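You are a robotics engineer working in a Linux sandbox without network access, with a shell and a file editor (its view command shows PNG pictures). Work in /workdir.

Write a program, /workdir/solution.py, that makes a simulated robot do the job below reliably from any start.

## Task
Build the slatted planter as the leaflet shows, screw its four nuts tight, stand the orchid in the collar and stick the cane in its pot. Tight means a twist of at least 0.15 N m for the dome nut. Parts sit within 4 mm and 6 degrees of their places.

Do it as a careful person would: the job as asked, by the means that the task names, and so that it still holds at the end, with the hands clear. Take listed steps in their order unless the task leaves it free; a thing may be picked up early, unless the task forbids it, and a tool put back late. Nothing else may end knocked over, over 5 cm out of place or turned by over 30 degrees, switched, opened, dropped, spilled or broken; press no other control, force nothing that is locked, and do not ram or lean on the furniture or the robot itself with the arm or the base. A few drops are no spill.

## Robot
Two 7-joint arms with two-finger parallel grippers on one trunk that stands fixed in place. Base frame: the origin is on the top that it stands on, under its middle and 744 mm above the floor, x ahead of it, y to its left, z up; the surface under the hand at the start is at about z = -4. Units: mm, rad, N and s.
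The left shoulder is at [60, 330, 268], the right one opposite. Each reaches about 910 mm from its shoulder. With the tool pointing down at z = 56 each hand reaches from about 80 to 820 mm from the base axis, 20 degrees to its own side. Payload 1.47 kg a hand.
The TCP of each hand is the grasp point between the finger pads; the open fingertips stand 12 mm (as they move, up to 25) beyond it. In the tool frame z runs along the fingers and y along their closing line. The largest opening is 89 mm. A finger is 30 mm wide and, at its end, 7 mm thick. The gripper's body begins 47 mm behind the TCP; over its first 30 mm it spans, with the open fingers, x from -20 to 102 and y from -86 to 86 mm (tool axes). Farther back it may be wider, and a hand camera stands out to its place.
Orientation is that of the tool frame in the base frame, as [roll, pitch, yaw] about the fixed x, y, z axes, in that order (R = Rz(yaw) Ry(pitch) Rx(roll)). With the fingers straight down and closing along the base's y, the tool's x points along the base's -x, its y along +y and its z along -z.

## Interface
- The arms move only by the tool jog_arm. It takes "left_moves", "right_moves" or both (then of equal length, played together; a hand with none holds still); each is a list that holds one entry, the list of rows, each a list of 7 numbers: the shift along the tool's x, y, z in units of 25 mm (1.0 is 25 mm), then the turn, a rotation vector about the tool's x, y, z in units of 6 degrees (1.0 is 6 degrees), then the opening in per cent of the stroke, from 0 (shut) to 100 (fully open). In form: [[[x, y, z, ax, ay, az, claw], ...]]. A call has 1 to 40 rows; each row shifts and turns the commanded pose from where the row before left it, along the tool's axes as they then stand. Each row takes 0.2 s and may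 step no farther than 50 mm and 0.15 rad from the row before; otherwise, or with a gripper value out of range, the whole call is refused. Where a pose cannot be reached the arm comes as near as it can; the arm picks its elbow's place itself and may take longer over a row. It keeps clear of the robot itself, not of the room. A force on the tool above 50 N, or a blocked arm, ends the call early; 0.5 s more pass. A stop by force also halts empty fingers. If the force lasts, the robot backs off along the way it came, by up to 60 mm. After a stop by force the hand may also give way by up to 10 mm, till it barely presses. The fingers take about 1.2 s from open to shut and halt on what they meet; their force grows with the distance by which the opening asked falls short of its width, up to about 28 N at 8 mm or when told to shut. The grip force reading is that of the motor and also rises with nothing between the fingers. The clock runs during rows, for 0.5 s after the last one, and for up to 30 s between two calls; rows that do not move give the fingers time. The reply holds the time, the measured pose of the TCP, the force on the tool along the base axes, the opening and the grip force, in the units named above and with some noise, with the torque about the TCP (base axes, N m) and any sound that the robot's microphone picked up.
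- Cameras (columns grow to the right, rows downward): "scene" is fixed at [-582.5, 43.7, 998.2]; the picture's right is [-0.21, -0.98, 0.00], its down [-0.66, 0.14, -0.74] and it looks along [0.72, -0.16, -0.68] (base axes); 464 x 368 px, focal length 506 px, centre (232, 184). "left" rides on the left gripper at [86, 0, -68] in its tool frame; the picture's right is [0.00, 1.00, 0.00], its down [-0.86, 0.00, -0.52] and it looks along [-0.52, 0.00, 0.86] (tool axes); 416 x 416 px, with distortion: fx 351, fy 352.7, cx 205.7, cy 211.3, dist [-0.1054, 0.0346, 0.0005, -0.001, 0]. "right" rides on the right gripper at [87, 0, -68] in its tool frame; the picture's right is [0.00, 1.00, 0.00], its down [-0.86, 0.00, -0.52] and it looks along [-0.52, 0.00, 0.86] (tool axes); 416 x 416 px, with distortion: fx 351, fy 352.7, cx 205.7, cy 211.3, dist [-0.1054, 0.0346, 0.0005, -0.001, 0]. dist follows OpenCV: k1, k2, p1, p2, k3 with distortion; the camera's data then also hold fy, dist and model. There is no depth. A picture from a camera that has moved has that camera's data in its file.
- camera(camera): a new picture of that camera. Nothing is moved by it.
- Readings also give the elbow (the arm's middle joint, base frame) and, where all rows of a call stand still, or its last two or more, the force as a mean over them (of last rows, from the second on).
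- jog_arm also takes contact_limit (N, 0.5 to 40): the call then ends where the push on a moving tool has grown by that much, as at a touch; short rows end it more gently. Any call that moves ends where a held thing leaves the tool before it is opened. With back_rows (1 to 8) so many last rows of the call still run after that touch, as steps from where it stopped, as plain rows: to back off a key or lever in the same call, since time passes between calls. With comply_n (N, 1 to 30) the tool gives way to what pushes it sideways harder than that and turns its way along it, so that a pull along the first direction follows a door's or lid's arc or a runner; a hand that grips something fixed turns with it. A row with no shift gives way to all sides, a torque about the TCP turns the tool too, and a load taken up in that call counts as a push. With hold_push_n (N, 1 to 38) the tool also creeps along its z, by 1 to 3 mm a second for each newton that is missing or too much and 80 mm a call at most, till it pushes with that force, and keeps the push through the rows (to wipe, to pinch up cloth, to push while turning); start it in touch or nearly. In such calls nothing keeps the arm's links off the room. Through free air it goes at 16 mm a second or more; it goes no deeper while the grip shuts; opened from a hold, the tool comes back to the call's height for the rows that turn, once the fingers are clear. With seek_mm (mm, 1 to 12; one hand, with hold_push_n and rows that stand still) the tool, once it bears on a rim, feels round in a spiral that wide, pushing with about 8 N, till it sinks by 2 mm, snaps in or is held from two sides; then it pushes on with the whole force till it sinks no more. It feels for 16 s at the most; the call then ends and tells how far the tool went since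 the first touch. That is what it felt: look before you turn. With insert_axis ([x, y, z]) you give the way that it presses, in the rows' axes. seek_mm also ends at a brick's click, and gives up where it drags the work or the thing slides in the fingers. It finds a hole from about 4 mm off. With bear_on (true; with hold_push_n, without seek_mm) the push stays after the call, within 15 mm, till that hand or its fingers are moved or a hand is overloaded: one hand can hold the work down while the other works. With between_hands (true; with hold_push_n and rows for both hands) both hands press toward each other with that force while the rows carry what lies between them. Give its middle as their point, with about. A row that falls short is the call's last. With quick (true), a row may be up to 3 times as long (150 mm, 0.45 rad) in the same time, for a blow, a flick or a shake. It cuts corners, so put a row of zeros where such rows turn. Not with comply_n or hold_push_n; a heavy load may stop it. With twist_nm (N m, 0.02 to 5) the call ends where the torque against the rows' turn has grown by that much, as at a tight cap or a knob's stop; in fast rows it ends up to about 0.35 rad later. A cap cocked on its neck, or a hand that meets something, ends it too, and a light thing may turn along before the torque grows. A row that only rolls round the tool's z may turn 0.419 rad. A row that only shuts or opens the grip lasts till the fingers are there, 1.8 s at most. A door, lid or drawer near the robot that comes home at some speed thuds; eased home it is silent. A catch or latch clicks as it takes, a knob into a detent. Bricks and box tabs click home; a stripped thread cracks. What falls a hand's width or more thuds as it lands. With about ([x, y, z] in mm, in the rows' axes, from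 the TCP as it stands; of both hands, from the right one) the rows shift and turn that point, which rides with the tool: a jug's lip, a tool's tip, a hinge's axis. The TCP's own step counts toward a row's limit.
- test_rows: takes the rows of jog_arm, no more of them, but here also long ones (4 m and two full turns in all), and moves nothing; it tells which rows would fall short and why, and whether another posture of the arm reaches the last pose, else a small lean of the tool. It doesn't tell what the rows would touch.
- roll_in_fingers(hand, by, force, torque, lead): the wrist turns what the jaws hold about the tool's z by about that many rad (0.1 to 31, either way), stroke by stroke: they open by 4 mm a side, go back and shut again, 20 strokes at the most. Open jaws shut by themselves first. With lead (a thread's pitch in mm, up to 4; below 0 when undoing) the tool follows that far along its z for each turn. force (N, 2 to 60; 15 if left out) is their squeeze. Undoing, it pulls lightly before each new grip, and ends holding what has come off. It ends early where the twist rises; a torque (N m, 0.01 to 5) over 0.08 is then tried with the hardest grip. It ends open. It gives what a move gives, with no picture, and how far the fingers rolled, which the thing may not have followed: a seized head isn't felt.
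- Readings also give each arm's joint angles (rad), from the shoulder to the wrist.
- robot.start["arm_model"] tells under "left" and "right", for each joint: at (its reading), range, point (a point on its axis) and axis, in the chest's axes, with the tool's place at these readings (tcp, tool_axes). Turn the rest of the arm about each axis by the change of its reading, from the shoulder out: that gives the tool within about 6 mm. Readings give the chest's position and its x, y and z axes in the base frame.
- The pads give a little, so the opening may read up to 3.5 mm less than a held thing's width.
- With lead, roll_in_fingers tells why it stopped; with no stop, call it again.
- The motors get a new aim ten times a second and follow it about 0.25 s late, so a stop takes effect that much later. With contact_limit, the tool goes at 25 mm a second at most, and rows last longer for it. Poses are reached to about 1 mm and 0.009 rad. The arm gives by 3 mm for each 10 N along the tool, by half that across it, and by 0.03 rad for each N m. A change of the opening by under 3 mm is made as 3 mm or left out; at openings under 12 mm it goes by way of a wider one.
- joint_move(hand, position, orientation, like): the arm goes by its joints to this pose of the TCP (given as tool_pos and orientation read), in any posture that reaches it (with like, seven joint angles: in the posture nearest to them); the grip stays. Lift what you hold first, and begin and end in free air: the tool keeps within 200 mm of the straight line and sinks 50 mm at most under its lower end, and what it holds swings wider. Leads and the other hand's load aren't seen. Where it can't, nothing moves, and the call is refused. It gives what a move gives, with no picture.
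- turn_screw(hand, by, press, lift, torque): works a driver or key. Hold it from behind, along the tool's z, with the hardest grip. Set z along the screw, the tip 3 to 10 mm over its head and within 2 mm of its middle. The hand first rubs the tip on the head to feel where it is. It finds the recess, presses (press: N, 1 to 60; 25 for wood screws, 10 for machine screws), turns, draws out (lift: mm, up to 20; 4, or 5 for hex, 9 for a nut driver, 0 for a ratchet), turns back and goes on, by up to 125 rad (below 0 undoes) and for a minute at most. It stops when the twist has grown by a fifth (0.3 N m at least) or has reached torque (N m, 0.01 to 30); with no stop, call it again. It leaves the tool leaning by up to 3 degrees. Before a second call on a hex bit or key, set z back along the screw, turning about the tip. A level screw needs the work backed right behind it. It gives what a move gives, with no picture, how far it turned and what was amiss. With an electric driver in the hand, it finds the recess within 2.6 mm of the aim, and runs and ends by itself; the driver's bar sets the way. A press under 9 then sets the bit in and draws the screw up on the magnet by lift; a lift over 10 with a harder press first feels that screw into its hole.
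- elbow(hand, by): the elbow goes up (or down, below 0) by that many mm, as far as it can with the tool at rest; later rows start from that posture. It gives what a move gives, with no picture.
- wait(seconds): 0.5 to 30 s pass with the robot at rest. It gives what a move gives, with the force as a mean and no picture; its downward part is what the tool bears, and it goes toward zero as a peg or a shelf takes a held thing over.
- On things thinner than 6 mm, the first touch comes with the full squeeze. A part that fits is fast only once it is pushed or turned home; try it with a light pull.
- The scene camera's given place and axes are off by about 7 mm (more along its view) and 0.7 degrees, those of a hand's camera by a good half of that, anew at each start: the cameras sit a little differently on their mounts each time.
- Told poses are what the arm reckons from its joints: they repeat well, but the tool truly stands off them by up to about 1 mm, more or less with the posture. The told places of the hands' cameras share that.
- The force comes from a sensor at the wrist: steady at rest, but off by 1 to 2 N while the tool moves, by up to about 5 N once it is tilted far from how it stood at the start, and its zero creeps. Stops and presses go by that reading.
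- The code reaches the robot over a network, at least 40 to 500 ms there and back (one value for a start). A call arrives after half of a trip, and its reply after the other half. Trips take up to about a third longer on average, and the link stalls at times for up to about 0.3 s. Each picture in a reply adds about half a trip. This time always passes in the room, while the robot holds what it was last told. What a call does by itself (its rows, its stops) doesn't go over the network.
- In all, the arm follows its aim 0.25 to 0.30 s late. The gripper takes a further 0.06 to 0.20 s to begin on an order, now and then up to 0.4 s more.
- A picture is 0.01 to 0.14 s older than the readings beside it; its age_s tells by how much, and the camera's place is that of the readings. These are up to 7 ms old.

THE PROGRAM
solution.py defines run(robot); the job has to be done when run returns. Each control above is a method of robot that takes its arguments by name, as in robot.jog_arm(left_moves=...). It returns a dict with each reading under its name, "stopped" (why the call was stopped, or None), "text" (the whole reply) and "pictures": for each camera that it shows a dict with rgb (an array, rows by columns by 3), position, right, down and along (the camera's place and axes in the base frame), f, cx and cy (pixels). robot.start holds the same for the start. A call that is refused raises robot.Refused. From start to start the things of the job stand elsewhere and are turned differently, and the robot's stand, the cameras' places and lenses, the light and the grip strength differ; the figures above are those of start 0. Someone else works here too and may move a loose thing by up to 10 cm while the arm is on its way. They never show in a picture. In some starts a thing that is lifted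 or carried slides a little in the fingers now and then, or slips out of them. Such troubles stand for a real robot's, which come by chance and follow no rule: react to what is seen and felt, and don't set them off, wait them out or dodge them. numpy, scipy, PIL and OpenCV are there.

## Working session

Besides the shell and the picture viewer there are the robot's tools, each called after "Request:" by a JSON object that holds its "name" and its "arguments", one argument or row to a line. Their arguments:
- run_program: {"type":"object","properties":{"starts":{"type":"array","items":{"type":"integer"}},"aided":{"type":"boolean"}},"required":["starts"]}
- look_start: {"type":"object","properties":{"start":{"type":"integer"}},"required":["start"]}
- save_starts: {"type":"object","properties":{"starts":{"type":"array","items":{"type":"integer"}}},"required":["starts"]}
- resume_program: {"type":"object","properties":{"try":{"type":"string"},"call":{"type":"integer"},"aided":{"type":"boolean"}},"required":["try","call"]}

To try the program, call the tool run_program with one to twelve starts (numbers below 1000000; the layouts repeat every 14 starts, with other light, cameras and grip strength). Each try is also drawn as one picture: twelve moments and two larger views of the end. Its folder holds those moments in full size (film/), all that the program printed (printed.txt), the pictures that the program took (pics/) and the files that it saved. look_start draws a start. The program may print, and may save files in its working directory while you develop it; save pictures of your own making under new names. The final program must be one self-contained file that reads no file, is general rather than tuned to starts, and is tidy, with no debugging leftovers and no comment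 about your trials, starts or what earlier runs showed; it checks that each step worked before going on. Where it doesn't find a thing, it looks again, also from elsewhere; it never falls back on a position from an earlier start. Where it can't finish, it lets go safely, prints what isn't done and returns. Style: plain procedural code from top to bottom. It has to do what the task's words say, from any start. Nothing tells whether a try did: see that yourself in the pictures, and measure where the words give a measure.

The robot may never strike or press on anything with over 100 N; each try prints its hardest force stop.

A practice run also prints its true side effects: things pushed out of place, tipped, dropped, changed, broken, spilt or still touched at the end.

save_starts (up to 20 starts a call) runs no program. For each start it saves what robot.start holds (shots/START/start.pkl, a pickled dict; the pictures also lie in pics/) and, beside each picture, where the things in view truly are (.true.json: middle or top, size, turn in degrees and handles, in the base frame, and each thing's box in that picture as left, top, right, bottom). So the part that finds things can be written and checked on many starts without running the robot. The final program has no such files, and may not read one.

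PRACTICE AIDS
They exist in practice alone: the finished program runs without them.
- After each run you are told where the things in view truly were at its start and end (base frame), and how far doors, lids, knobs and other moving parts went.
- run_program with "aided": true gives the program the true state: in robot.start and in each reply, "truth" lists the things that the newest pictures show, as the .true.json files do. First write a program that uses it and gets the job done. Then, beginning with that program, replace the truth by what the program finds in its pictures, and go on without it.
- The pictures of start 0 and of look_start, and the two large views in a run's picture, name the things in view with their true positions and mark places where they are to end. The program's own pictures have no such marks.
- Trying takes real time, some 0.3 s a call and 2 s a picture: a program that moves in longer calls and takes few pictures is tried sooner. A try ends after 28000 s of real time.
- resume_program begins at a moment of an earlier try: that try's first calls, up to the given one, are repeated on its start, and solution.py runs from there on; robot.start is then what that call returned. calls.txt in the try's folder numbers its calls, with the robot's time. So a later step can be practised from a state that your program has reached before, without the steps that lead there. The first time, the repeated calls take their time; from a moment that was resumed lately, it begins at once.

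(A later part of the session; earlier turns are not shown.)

```bash
cd /workdir; cat dev/debug.py dev/build.py dev/ed.py dev/tr.sh dev/lg.sh dev/x5.py; cat dev/lib.py; nproc
```

```text
# ======== DEV HOOKS ========
import pickle as _pk, time as _tm, base64 as _b64, zlib as _zl
np.set_printoptions(precision=2,suppress=True,linewidth=220)
_G={'n':0,'t0':_tm.time()}
def _sb(a,b):
    s=step_between(a,b);return np.r_[s[:3],np.degrees(s[3:])]
def _ps(p): return '(%.1f %.1f %.1f h%.1f t%.1f)'%(*p[:3,3],heading(p[:3,0]),tilt(p))
class _R:
    def __init__(s,r): s.r=r;s.start=r.start;s.Refused=r.Refused
    def __getattr__(s,k):
        def f(**kw):
            try: r=getattr(s.r,k)(**kw)
            except s.r.Refused as e: print('  REFUSED',k,{a:np.round(b,2) if a!='hand' else b for a,b in kw.items() if 'moves' not in a},e);raise
            _G['n']+=1;n=_G['n']
            h=kw.get('hand') or ('left' if 'left_moves' in kw else 'right')
            if k=='camera':
                j=_G['job'];p=r['pictures'][kw['camera']]
                _pk.dump(dict(pictures=r['pictures'],truth=r.get('truth'),read={a:b for a,b in j.reading.items() if a!='pictures'},job=_state(j)),open('v%04d.pkl'%n,'wb'));print('  #%d pic'%n)
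            elif h+'_tool_pos' in r:
                print('  #%d %.0fs %s %s'%(n,r['time_s'],k[:5],h[0]),np.array(r[h+'_tool_pos']),'F',r[h+'_ft_force'],'oF%.0f'%r[OTHER[h]+'_ft_force'][2],'M',r[h+'_moment'],'q7',r[h+'_joint angles'][6],'w',r[h+'_width'],r[h+'_finger_force'],'q',np.array(r[h+'_joint angles']) if k=='joint_move' else '',{a:b for a,b in kw.items() if a not in('hand','position','orientation','like') and 'moves' not in a} or '','STOP '+r['stopped'][:130] if r['stopped'] else '',{a:b for a,b in r.items() if not a.startswith(('stopped','left_','right_','chest','left joints','right joints')) and a not in('text','stopped','time_s','truth','pictures')} or '')
            if 'truth' in r:
                _G['truth']=r['truth'];K=_G.setdefault('known',list(s.start.get('truth') or []));j=_G['job']
                for t in r['truth']:
                    c=np.array(t['centre'])
                    if j.hold and j.hold.thing['kind'] in t['name'] and h+'_tool_pos' in r and r[j.hold.hand+'_width']>4 and norm(c-r[j.hold.hand+'_tool_pos'])<(90 if 'orchid' in t['name'] else 62): continue
                    if k!='camera' and not any(u['name']==t['name'] and norm(c-u['centre'])<4 for u in K):
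                        K.append(t);print('  NEWPOS',t['name'],t['centre'],t['yaw'],t['tilt'],t['size'])
            return r
        return f
def _state(j): return {k:v for k,v in vars(j).items() if k not in('robot','reading')}
def _trace(name,show):
    f=globals()[name]
    def g(*a,**k):
        t=_tm.process_time();r=f(*a,**k);m=show(r,*a,**k)
        if m: print(' ',name,m,'[%.1fs]'%(_tm.process_time()-t))
        return r
    globals()[name]=g
_trace('fit',lambda r,v,t,*a,**k:'%s %s d%s share %.2f'%(t['kind'],_ps(r[0]),_sb(t['pose'],r[0]),r[1]))
_trace('sightings',lambda r,j,v,kind,*a,**k:kind+' '+' '.join('%.2f(%d,%d,%d)'%(t['score'],*t['pose'][:2,3],heading(t['pose'][:3,0])) for t in r[:12]))
_trace('calibrate',lambda r,j,h:'%s %s %s frame %s'%(h,j.mount[h][:3],np.degrees(j.mount[h][3:]),_ps(j.frame['pose'])))
_trace('glide',lambda r,j,h,g,*a,**k:'err %s %s'%(tool_pose(j,h)[:3,3]-g[:3,3],_sb(g,tool_pose(j,h))[3:]))
_trace('travel',lambda r,j,h,g,*a,**k:'err %s'%(tool_pose(j,h)[:3,3]-j.aim[h][:3,3]))
_trace('best_hold',lambda r,*a,**k:'%.2f %s %s pick %.2f grasp %s'%(r[0],r[1].hand,_ps(r[1].thing['pose']),r[1].cost,_ps(r[1].grasp@DOWN)) if r[1] else 'none')
_begin,_list=begin,list_steps
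def begin(robot):
    j=_G['job']=_begin(_R(robot))
    if _RESUME: vars(j).update(_pk.loads(_zl.decompress(_b64.b64decode(_RESUME[0]))));_G['n']=_RESUME[2]
    if j.frame and 'parts' not in j.frame:
        j.frame['parts']=j.built;of_kind(j,'leaflet')[0]['parts']=[('sheet',spin(Y,30))]
    return j
def list_steps():
    def wrapped(i,name,step):
        def g(j,*a):
            print('STEP',i,name,'call',_G['n'],'real %.0fs'%(_tm.time()-_G['t0']))
            if i not in _G: _G[i]=1;_pk.dump((_state(j),_G['n']),open('state%02d.pkl'%i,'wb'))
            step(j,*a)
            if _G.get('truth'): print('TRUTH',[(t['name'][-6:],t['centre'],t['yaw'],t['tilt']) for t in _G['truth'] if 'slat' not in t['name']])
            _G[i+1]=1;_pk.dump((_state(j),_G['n']),open('state%02d.pkl'%(i+1),'wb'))
        return g
    L=[(n,wrapped(i,n,s),a) for i,(n,s,a) in enumerate(_list())]
    return [x for i,x in enumerate(L) if i>=(_RESUME[1] if _RESUME else 0) and (_ONLY is None or i in _ONLY)]
_run=run
def run(robot):
    import traceback
    try: _run(robot)
    except Exception: print('CRASH',traceback.format_exc())
    print('END real %.0fs calls %d'%(_tm.time()-_G['t0'],_G['n']));print(' '*2500)
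# build.py final | dev [only=python-list] [resume=RUN:STEP] [extra=file]
import sys,glob,pickle,base64,zlib
src=''.join(open(f).read() for f in sorted(glob.glob('/workdir/src/p*.py')))
if sys.argv[1]!='final':
    o=dict(a.split('=',1) for a in sys.argv[2:]);res=None
    if 'resume' in o:
        run,step=o['resume'].split(':');st,n=pickle.load(open(f'/workdir/runs/{run}/state{int(step):02d}.pkl','rb'))
        res=(base64.b64encode(zlib.compress(pickle.dumps(st))).decode(),int(step),n);print('resume',run,'call',n)
    if 'extra' in o: src+='\n'+open(o['extra']).read()
    src+=f"\n_ONLY={o.get('only')}\n_RESUME={res!r}\n"+open('/workdir/dev/debug.py').read()
compile(src,'s','exec');open('/workdir/solution.py','w').write(src);print(len(src.splitlines()),'lines')
def sub(f,a,b,n=1):
    s=open(f).read();assert s.count(a)>=1,(f,a);open(f,'w').write(s.replace(a,b) if n==0 else s.replace(a,b,n))
def between(f,a,b,new):
    s=open(f).read();i=s.index(a);j=s.index(b,i) if b else len(s);open(f,'w').write(s[:i]+new+s[j:])
P1,P2,P3,P4,P5,P6,P7=[f'/workdir/src/{n}.py' for n in 'p1_geometry p2_seeing p3_fitting p4_moving p5_survey p6_handling p7_job'.split()]
for d in /workdir/runs/$1_start*; do echo "== $d"; grep -E '^STEP|Trouble|CRASH|Error|REFUSED|Not done|^END|sound' $d/printed.txt | awk '/^STEP/{s=$2" c"$(NF-2);next}{print "  ["s"] "$0}' | cut -c1-${2:-230}; done
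# lg.sh run from to [width]
awk -v a=$2 -v b=$3 '/^  #/{n=substr($1,2)+0} n>=a&&n<=b' /workdir/runs/$1/printed.txt | grep -v -E '^  (glide|travel) err|^TRUTH' | sed -E 's/STOP stopped in row ([0-9]+) \([a-z]+ hand\): the ([a-z]+).*/STOP\1 \2/; s/\{.contact_limit.: ([0-9]+)\}/CL\1/; s/ q +(\[[^]]*\])? +/ /; s/ [0-9]+s (jog_a|joint)/ \1/; s/ +/ /g; s/ \[[0-9.]+s\]//' | cut -c1-${4:-150}
def screw_down(job, seat):
    hand, width = job.hold.hand, job.hold.way.open
    snug, turned = False, 0
    while turned < 12 * 360:
        ahead = free_turn(job, hand, 1)
        turned += max(ahead, 50)
        if snug:
            for k in range(26): twist(job, hand, 2.5, 1.5)
            for k in range(3):
                set_fingers(job, hand, width); twist(job, hand, -50, 23); set_fingers(job, hand, 0)
                twist(job, hand, 55, 1.5, twist_nm=(.25,.2,.3)[k])
            return
        advance = min(PITCH * ahead / 360, height_over(job, seat) + 1)
        snug = not snug and twist(job, hand, ahead, 20, advance, twist_nm=0.1)
        set_fingers(job, hand, width)
        twist(job, hand, -min(free_turn(job, hand, -1), 90 if snug else 360), 23)
        if set_fingers(job, hand, 0) < 15:
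            break
    raise RuntimeError("the nut does not get tight")
import sys,glob,pickle,time
for _f in sorted(glob.glob('/workdir/src/p*.py')): exec(compile(open(_f).read(),_f,'exec'))
np.set_printoptions(precision=2,suppress=True,linewidth=220)
KIND={'planter frame':'frame','dark slat':'slat','pale slat':'slat','dome nut':'nut','potted orchid':'orchid','orchid cane':'holder'}
def load_survey(s,n=12):
    d=pickle.load(open(glob.glob(f'/workdir/runs/00[56]_start{s}/survey.pkl')[0],'rb'))
    job=SimpleNamespace(table=-4.,mount={h:np.zeros(6) for h in HANDS},table_colour={})
    views=[]
    for v in d['views']:
        if v['cam']=='scene': continue
        balls=np.vstack([arm_balls(h,v['q'][h],hand_balls(88.8)) for h in HANDS])
        views.append(make_view(v,v['cam'],job.mount[v['cam']],balls))
    views=views[:n]
    g=make_grid((300,0),150,6)*[1,2.2];P=np.dstack([g,0*g[...,0]-4])
    for h in HANDS:
        c=[sample(v.colour,project(v,P))[sample(v.free,project(v,P))>0] for v in views if v.hand==h]
        if c: job.table_colour[h]=np.median(np.vstack(c),0)
    T=[]
    for t in d['truth']:
        k=KIND.get(t['name'])
        if k:
            p=shift(*t['centre'][:2],t['foot_top_z'][0])@spin(Z,t['yaw'])
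            if k=='orchid': p=p@shift(10.3)
            T.append(dict(kind=k,pose=p,name=t['name']))
    return job,views,T
def draw(view,things,scale=1,mask=True):
    im=view.lens['rgb'].copy()
    if mask: im[view.free==0]=im[view.free==0]//2+np.array([0,0,100],np.uint8)
    im=cv2.resize(im,None,fx=scale,fy=scale,interpolation=cv2.INTER_CUBIC)
    for t in things:
        for pts in apply(inv(camera_pose(view))@t['pose'],corners(SOLIDS[t['kind']])):
            if pts[:,2].min()>10:
                u=np.clip((to_pixels(view,pts)+.5)*scale-.5,-1e4,1e4)
                cv2.polylines(im,[cv2.convexHull(u.round().astype(np.int32))],True,(255,0,255),1)
    return im[::-1,::-1,::-1]
def mosaic(ims,cols,out='/workdir/dev/v.png'):
    ims=list(ims)
    while len(ims)%cols: ims.append(np.zeros_like(ims[0]))
    cv2.imwrite(out,np.vstack([np.hstack(ims[i:i+cols]) for i in range(0,len(ims),cols)]))
def load_pic(f,mount):
    r=pickle.load(open(f,'rb'));h,p=list(r['pictures'].items())[0];rd=r['read']
    v=make_view(p,h,mount,np.vstack([arm_balls(k,rd[k+'_joint angles'],hand_balls(rd[k+'_width'])) for k in HANDS]))
    v.tool=make_pose(rd[h+'_tool_pos'],Rotation.from_euler('xyz',rd[h+'_orientation']).as_matrix());v.read=rd
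    return v
def draw_fit(view,thing,others=(),size=500,zoom=True):
    m=match_edges(view,thing,others,2);u=project(view,apply(thing['pose'],m.points))
    lo=np.clip(u.min(0)-15,0,415);sz=(u.max(0)-lo).max()+15
    if not zoom: lo,sz=np.zeros(2),416
    z=size/sz
    im=cv2.warpAffine(view.lens['rgb'],np.array([[z,0,-lo[0]*z],[0,z,-lo[1]*z]]),(size,size),flags=cv2.INTER_CUBIC)
    for a,b,k in zip(u,m.pixels,m.weights):
        A=tuple(((a-lo)*z).round().astype(int));B=tuple(((b-lo)*z).round().astype(int))
        cv2.line(im,A,B,(255,0,0));cv2.circle(im,A,1,(0,255,255) if k>.5 else (255,0,255),-1)
    return im[::-1,::-1,::-1]
def sb(a,b):
    s=step_between(a,b);return np.r_[s[:3],np.degrees(s[3:])]
def load(f):
    r=pickle.load(open(f,'rb'));job=SimpleNamespace(**r['job']);h=list(r['pictures'])[0]
    v=load_pic(f,job.mount[h]);job.reading=r['read'];T=[]
    for t in r.get('truth') or []:
        k=KIND.get(t['name'])
        if k: T.append(dict(kind=k,name=t['name'],pose=shift(*t['centre'][:2],t['foot_top_z'][0])@spin(Z,t['yaw'])@shift(10.3*(k=='orchid'))))
    return job,v,T
def load_sweep(run,n=12):
    if run.isdigit(): 
        job,views,T=load_survey(int(run));job.things=[];job.built=[];return job,views,T
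    fs=sorted(glob.glob(f'/workdir/runs/{run}/v*.pkl'))
    st=pickle.load(open(f'/workdir/runs/{run}/state01.pkl','rb'))[0]
    job=SimpleNamespace(table=-4.,mount={h:np.zeros(6) for h in HANDS},table_colour=st['table_colour'],things=[],built=[])
    views=[load_pic(f,np.zeros(6)) for f in fs[:n]]
    return job,views,st['things']
2
```

```bash
cd /workdir; python3 - <<'E'
import glob,re,numpy as np
S={}
for f in glob.glob('runs/020_start*/printed.txt'):
    step=0
    for l in open(f):
        if l.startswith('STEP'): step=int(l.split()[1])
        m=re.match(r'  fit (\w+) .* share ([\d.]+) \[([\d.]+)s',l)
        if m and step: S.setdefault((m[1],'1-4' if step<5 else '5-10' if step<11 else '11-14' if step<15 else '15-16'),[]).append((float(m[2]),float(m[3])))
for k in sorted(S):
    a=np.array(S[k]);print(k,len(a),np.percentile(a[:,0],[2,10,25,50,75,90]).round(2),a[:,1].mean().round(2))
E
grep -n -E "twist_nm|^STEP" runs/021_start36/printed.txt | tail -12 | cut -c1-200; cat dev/t48.py
```

```text
('cane', '15-16') 56 [0.07 0.09 0.25 0.6  0.88 0.94] 0.1
('frame', '1-4') 72 [0.82 0.86 0.88 0.91 0.93 0.94] 0.35
('frame', '11-14') 120 [0.04 0.21 0.82 0.85 0.87 0.89] 0.48
('frame', '15-16') 29 [0.74 0.8  0.81 0.84 0.87 0.89] 0.7
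('frame', '5-10') 169 [0.09 0.21 0.38 0.85 0.89 0.91] 0.44
('holder', '15-16') 29 [0.81 0.87 0.9  0.93 0.99 0.99] 0.1
('nut', '11-14') 193 [0.42 0.55 0.84 0.91 0.96 1.  ] 0.1
('orchid', '11-14') 20 [0.02 0.34 0.8  0.85 0.89 0.9 ] 0.2
('orchid', '15-16') 23 [0.65 0.73 0.74 0.82 0.87 0.9 ] 0.2
('orchid', '5-10') 4 [0.81 0.83 0.86 0.88 0.88 0.88] 0.2
('slat', '1-4') 156 [0.33 0.96 0.98 1.   1.   1.  ] 0.14
('slat', '5-10') 232 [0.8  0.91 0.96 1.   1.   1.  ] 0.15
236:  #466 871s jog_a r [543.1 -17.9 115.3] F [0.1, 0.0, 0.0] oF11 M [-0.03, -0.02, -0.02] q7 -1.763 w 21.3 22.6 q  {'twist_nm': 0.2} STOP stopped in row 4 (right hand): the torque grew by the amount 
240:  #470 879s jog_a r [543.3 -18.  115.1] F [0.0, 0.1, -0.1] oF11 M [-0.01, -0.01, 0.06] q7 -2.388 w 21.6 22.9 q  {'twist_nm': 0.3} STOP stopped in row 9 (right hand): the torque grew by the amount 
288:STEP 11 a nut call 497 real 2196s
313:  #514 970s jog_a r [544.5 -18.3 115.6] F [-0.4, -0.2, 0.0] oF12 M [-0.01, -0.04, 0.0] q7 -0.173 w 21.3 22.8 q  {'twist_nm': 0.1} STOP stopped in row 3 (right hand): the torque grew by the amount 
348:  #547 1013s jog_a r [545.3 -18.3 115.6] F [0.9, -0.2, -0.2] oF11 M [-0.01, -0.09, 0.05] q7 -0.808 w 21.6 22.8 q  {'twist_nm': 0.25} STOP stopped in row 26 (right hand): the torque grew by the amo
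354:  #551 1019s jog_a r [544.5 -19.  115.5] F [-0.5, 0.0, -0.1] oF11 M [-0.02, -0.01, 0.01] q7 -1.557 w 21.6 23.1 q  {'twist_nm': 0.2} STOP stopped in row 4 (right hand): the torque grew by the amoun
358:  #555 1026s jog_a r [544.1 -19.2 115.7] F [-0.2, -0.3, 0.2] oF11 M [0.01, -0.05, 0.06] q7 -2.265 w 21.6 22.6 q  {'twist_nm': 0.3} STOP stopped in row 5 (right hand): the torque grew by the amount
406:STEP 11 a nut call 582 real 2615s
431:  #599 1115s jog_a r [546.  -19.9 115.2] F [-0.5, 0.3, -0.1] oF12 M [-0.04, -0.06, 0.06] q7 -0.536 w 22.7 22.8 q  {'twist_nm': 0.1} STOP stopped in row 2 (right hand): the torque grew by the amoun
465:  #632 1155s jog_a r [546.  -19.7 115.3] F [-0.8, 0.4, 0.1] oF11 M [-0.03, -0.08, 0.05] q7 -1.515 w 21.6 22.9 q  {'twist_nm': 0.25} STOP stopped in row 11 (right hand): the torque grew by the amou
469:  #636 1161s jog_a r [546.1 -20.5 115.3] F [-0.5, -0.6, 0.0] oF11 M [-0.03, -0.02, 0.0] q7 -2.253 w 21.6 23.6 q  {'twist_nm': 0.2} STOP stopped in row 5 (right hand): the torque grew by the amount
473:  #640 1167s jog_a r [546.7 -20.2 115.5] F [0.5, -0.4, 0.5] oF11 M [0.02, -0.07, 0.09] q7 -2.946 w 21.6 22.7 q  {'twist_nm': 0.3} STOP stopped in row 6 (right hand): the torque grew by the amount 
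from lib import *
import re
ims=[]
for s in (26,37,35):
    t=open(f'/workdir/runs/020_start{s}/printed.txt').read().split('STEP 15')[1].split('STEP 16')[0]
    ns=re.findall(r'#(\d+) pic',t)
    for n in [ns[-4-(s==37)],ns[-3],ns[-2],ns[-1]]:
        job,v,T=load(f'/workdir/runs/020_start{s}/v{int(n):04d}.pkl')
        o=[t for t in T if t['kind']=='orchid']
        c=held_thing(job) if job.hold else o[0]
        c['pose'],sh=fit(v,c,(2,2,1,1,1,0),[job.frame])
        P=[project(v,apply(c['pose'],np.c_[L[:,0],L[:,2]*y,L[:,1]])) for L in LEAVES for y in (-1,1)]+[project(v,apply(c['pose'],FLOWERS))]
        u=np.vstack(P[:-1]);lo=u.mean(0)-np.ptp(u,axis=0).max()*.65;z=400/(np.ptp(u,axis=0).max()*1.3)
        im=cv2.warpAffine(v.lens['rgb'],np.array([[z,0,-lo[0]*z],[0,z,-lo[1]*z]]),(400,400),flags=cv2.INTER_CUBIC)
        for k,p in enumerate(P):
            for q in p: cv2.circle(im,tuple(((q-lo)*z).round().astype(int).tolist()),1,[(255,0,0),(255,255,0),(0,255,255),(0,0,255)][k//2],-1)
        ims.append(im[::-1,::-1,::-1])
mosaic(ims,4)
```

```bash
cd /workdir; sed -n 313,349p runs/021_start36/printed.txt | sed -E 's/ +/ /g' | cut -c1-130; grep -n "^STEP\|Trouble" runs/021_start36/printed.txt; grep -n "twist_nm': 0.1" runs/021_start36/printed.txt | head -12 | cut -c1-170
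```

```text
 #514 970s jog_a r [544.5 -18.3 115.6] F [-0.4, -0.2, 0.0] oF12 M [-0.01, -0.04, 0.0] q7 -0.173 w 21.3 22.8 q {'twist_nm': 0.1} ST
 #515 971s jog_a r [544.5 -18.3 115.7] F [-0.3, 0.0, -0.2] oF12 M [0.03, -0.04, 0.02] q7 -0.171 w 35.6 0.1 q 
 #516 973s jog_a r [544.5 -18. 115.5] F [-0.5, 0.1, 0.1] oF12 M [0.02, -0.08, 0.01] q7 -1.646 w 35.6 0.0 q 
 #517 974s jog_a r [544.6 -18.2 115.4] F [-0.4, 0.1, 0.0] oF12 M [-0.02, -0.07, 0.03] q7 -1.644 w 21.3 23.1 q 
 #518 975s jog_a r [544.4 -18. 115.4] F [-0.1, 0.1, 0.1] oF12 M [0.02, 0.0, 0.22] q7 -1.613 w 21.6 22.7 q 
 #519 976s jog_a r [544.4 -18. 115.4] F [-0.2, 0.1, 0.0] oF12 M [0.03, -0.04, 0.28] q7 -1.574 w 21.6 23.0 q 
 #520 978s jog_a r [544.4 -18. 115.4] F [-0.2, 0.1, 0.2] oF12 M [0.02, -0.03, 0.27] q7 -1.532 w 22.1 23.0 q 
 NEWPOS dark slat [420.0, -26.0, 79.0] 67.0 0 [148.0, 18.0, 14.0]
 #521 978s jog_a r [544.4 -17.9 115.4] F [0.1, 0.1, -0.1] oF12 M [0.03, -0.01, 0.24] q7 -1.489 w 22.4 23.1 q 
 #522 980s jog_a r [544.4 -17.8 115.3] F [0.0, 0.5, -0.1] oF12 M [-0.02, -0.02, 0.22] q7 -1.445 w 22.4 23.3 q 
 #523 981s jog_a r [544. -17.6 115.2] F [0.0, 0.2, -0.1] oF12 M [0.02, -0.04, 0.22] q7 -1.405 w 22.7 23.0 q 
 #524 982s jog_a r [544.2 -17.7 115.2] F [-2.3, 0.1, 0.1] oF12 M [0.03, 0.0, 0.17] q7 -1.365 w 22.7 23.0 q 
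 #525 983s jog_a r [544.5 -18.1 115.2] F [-0.6, -0.3, 0.0] oF12 M [0.02, -0.01, 0.16] q7 -1.328 w 22.7 23.2 q 
 #526 984s jog_a r [544.3 -17.8 115.2] F [-0.3, 0.2, 0.2] oF12 M [0.01, -0.05, 0.14] q7 -1.283 w 22.7 23.4 q 
 #527 985s jog_a r [544.4 -18. 115.2] F [-0.2, 0.1, 0.0] oF12 M [0.03, -0.02, 0.13] q7 -1.237 w 22.7 23.4 q 
 #528 986s jog_a r [544.5 -18.1 115.2] F [-0.3, -0.1, -0.1] oF12 M [0.03, -0.05, 0.11] q7 -1.199 w 22.7 22.6 q 
 #529 987s jog_a r [544.5 -18. 115.1] F [0.1, 0.3, -0.1] oF12 M [0.01, -0.02, 0.07] q7 -1.155 w 22.7 22.7 q 
 #530 988s jog_a r [544.5 -17.8 115.1] F [0.2, 0.5, 0.1] oF12 M [0.02, -0.02, 0.06] q7 -1.115 w 22.7 22.8 q 
 #531 989s jog_a r [544.5 -17.9 115.1] F [0.1, 0.1, 0.1] oF12 M [0.04, -0.04, 0.03] q7 -1.072 w 22.4 23.4 q 
 #532 990s jog_a r [544.7 -18.1 115.3] F [-0.1, 0.1, 0.2] oF12 M [0.01, -0.04, 0.0] q7 -1.035 w 22.4 22.8 q 
 #533 991s jog_a r [544.8 -18.2 115.3] F [-0.3, -0.1, 0.0] oF12 M [0.01, -0.05, -0.03] q7 -0.995 w 22.1 23.2 q 
 #534 992s jog_a r [544.8 -18. 115.3] F [0.1, 0.2, -0.2] oF12 M [0.02, -0.05, -0.05] q7 -0.948 w 21.6 23.0 q 
 #535 994s jog_a r [544.8 -17.9 115.3] F [0.2, 0.3, 0.0] oF12 M [0.01, -0.04, 0.01] q7 -0.909 w 21.6 23.0 q 
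 #536 995s jog_a r [544.9 -18.3 115.3] F [0.1, -0.1, 0.1] oF11 M [0.06, -0.07, 0.11] q7 -0.867 w 21.3 23.3 q 
 #537 996s jog_a r [545. -18.2 115.3] F [0.0, 0.1, 0.0] oF11 M [0.02, -0.02, 0.27] q7 -0.833 w 21.6 23.4 q 
 #538 997s jog_a r [545. -18.1 115.3] F [0.7, 0.3, -0.1] oF12 M [0.0, -0.06, 0.3] q7 -0.794 w 21.6 23.2 q 
 #539 998s jog_a r [545. -17.9 115.3] F [0.4, 0.4, -0.2] oF11 M [-0.01, -0.09, 0.25] q7 -0.744 w 22.1 23.2 q 
 #540 999s jog_a r [545.3 -18.5 115.3] F [2.0, -0.6, -0.1] oF11 M [0.01, -0.09, 0.25] q7 -0.702 w 22.4 23.1 q 
 NEWPOS pale slat [449.0, -101.0, 65.0] 156.0 0 [148.0, 18.0, 14.0]
 #541 1000s jog_a r [545.3 -18.2 115.3] F [2.7, 0.2, 0.0] oF11 M [0.02, -0.1, 0.23] q7 -0.665 w 22.4 23.0 q 
 #542 1001s jog_a r [545.5 -18.2 115.3] F [2.7, 0.1, -0.1] oF11 M [-0.01, -0.08, 0.2] q7 -0.623 w 22.7 22.3 q 
 #543 1002s jog_a r [545.4 -18.4 115.3] F [2.6, 0.1, -0.1] oF11 M [0.0, -0.07, 0.17] q7 -0.583 w 22.7 23.3 q 
 #544 1003s jog_a r [544.6 -18.1 115.2] F [-0.2, 0.1, -0.3] oF11 M [0.01, -0.03, 0.01] q7 -0.581 w 36.1 0.0 q 
 #545 1005s jog_a r [544.3 -18.3 115.3] F [0.2, 0.0, -0.2] oF11 M [0.01, 0.03, 0.0] q7 -1.407 w 36.1 0.1 q 
 #546 1006s jog_a r [544.3 -18.5 115.6] F [-0.9, -0.3, 0.5] oF11 M [0.0, -0.01, 0.03] q7 -1.405 w 22.4 23.3 q 
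 #547 1013s jog_a r [545.3 -18.3 115.6] F [0.9, -0.2, -0.2] oF11 M [-0.01, -0.09, 0.05] q7 -0.808 w 21.6 22.8 q {'twist_nm': 0.25}
 NEWPOS dark slat [420.0, -27.0, 23.0] -114.0 0 [148.0, 18.0, 14.0]
1:STEP 11 a nut call 286 real 490s
125:Trouble with a nut: the arm fell short
167:STEP 11 a nut call 412 real 1799s
246:Trouble with a nut: the arm fell short
288:STEP 11 a nut call 497 real 2196s
364:Trouble with a nut: the arm fell short
406:STEP 11 a nut call 582 real 2615s
479:Trouble with a nut: the arm fell short
46:  #312 603s jog_a r [541.6 -15.6 119.8] F [-0.3, 0.5, -0.3] oF12 M [-0.06, -0.01, 0.03] q7 2.393 w 21.3 22.4 q  {'twist_nm': 0.1}  
50:  #316 613s jog_a r [541.7 -15.3 118.9] F [-1.0, 0.1, 2.4] oF11 M [-0.04, -0.01, 0.05] q7 2.381 w 21.3 22.6 q  {'twist_nm': 0.1}  
54:  #320 622s jog_a r [541.6 -15.6 117.3] F [0.2, -0.5, 2.6] oF13 M [-0.01, -0.01, 0.03] q7 2.384 w 21.3 23.2 q  {'twist_nm': 0.1}  
58:  #324 632s jog_a r [541.5 -15.8 115.9] F [-1.4, -2.5, 2.7] oF11 M [-0.02, -0.02, 0.04] q7 2.391 w 21.3 22.9 q  {'twist_nm': 0.1}  
62:  #328 644s jog_a r [541.8 -15.9 114.5] F [0.1, -2.4, 2.2] oF13 M [-0.01, 0.01, 0.04] q7 2.395 w 21.3 23.1 q  {'twist_nm': 0.1}  
66:  #332 653s jog_a r [541.9 -15.3 113. ] F [2.4, -0.8, 1.1] oF11 M [0.0, -0.02, 0.02] q7 2.395 w 21.3 23.0 q  {'twist_nm': 0.1}  
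70:  #336 663s jog_a r [541.9 -15.  112.1] F [2.2, -0.5, -0.1] oF11 M [0.07, -0.09, 0.03] q7 2.398 w 21.3 23.0 q  {'twist_nm': 0.1}  
74:  #340 673s jog_a r [541.8 -15.7 111.4] F [0.3, -1.3, 0.0] oF13 M [-0.02, 0.01, 0.04] q7 2.395 w 21.3 22.9 q  {'twist_nm': 0.1}  
78:  #344 681s jog_a r [542.4 -15.  112.5] F [0.2, 0.5, -0.1] oF12 M [-0.04, -0.04, -0.07] q7 -0.726 w 21.3 23.2 q  {'twist_nm': 0.1} STOP stopped in row 5 (right hand): 
192:  #429 822s jog_a r [542.9 -15.9 116.3] F [-0.3, -0.1, -0.1] oF11 M [0.02, -0.03, 0.07] q7 -0.318 w 21.6 22.8 q  {'twist_nm': 0.1} STOP stopped in row 3 (right hand):
313:  #514 970s jog_a r [544.5 -18.3 115.6] F [-0.4, -0.2, 0.0] oF12 M [-0.01, -0.04, 0.0] q7 -0.173 w 21.3 22.8 q  {'twist_nm': 0.1} STOP stopped in row 3 (right hand): 
431:  #599 1115s jog_a r [546.  -19.9 115.2] F [-0.5, 0.3, -0.1] oF12 M [-0.04, -0.06, 0.06] q7 -0.536 w 22.7 22.8 q  {'twist_nm': 0.1} STOP stopped in row 2 (right hand)
```

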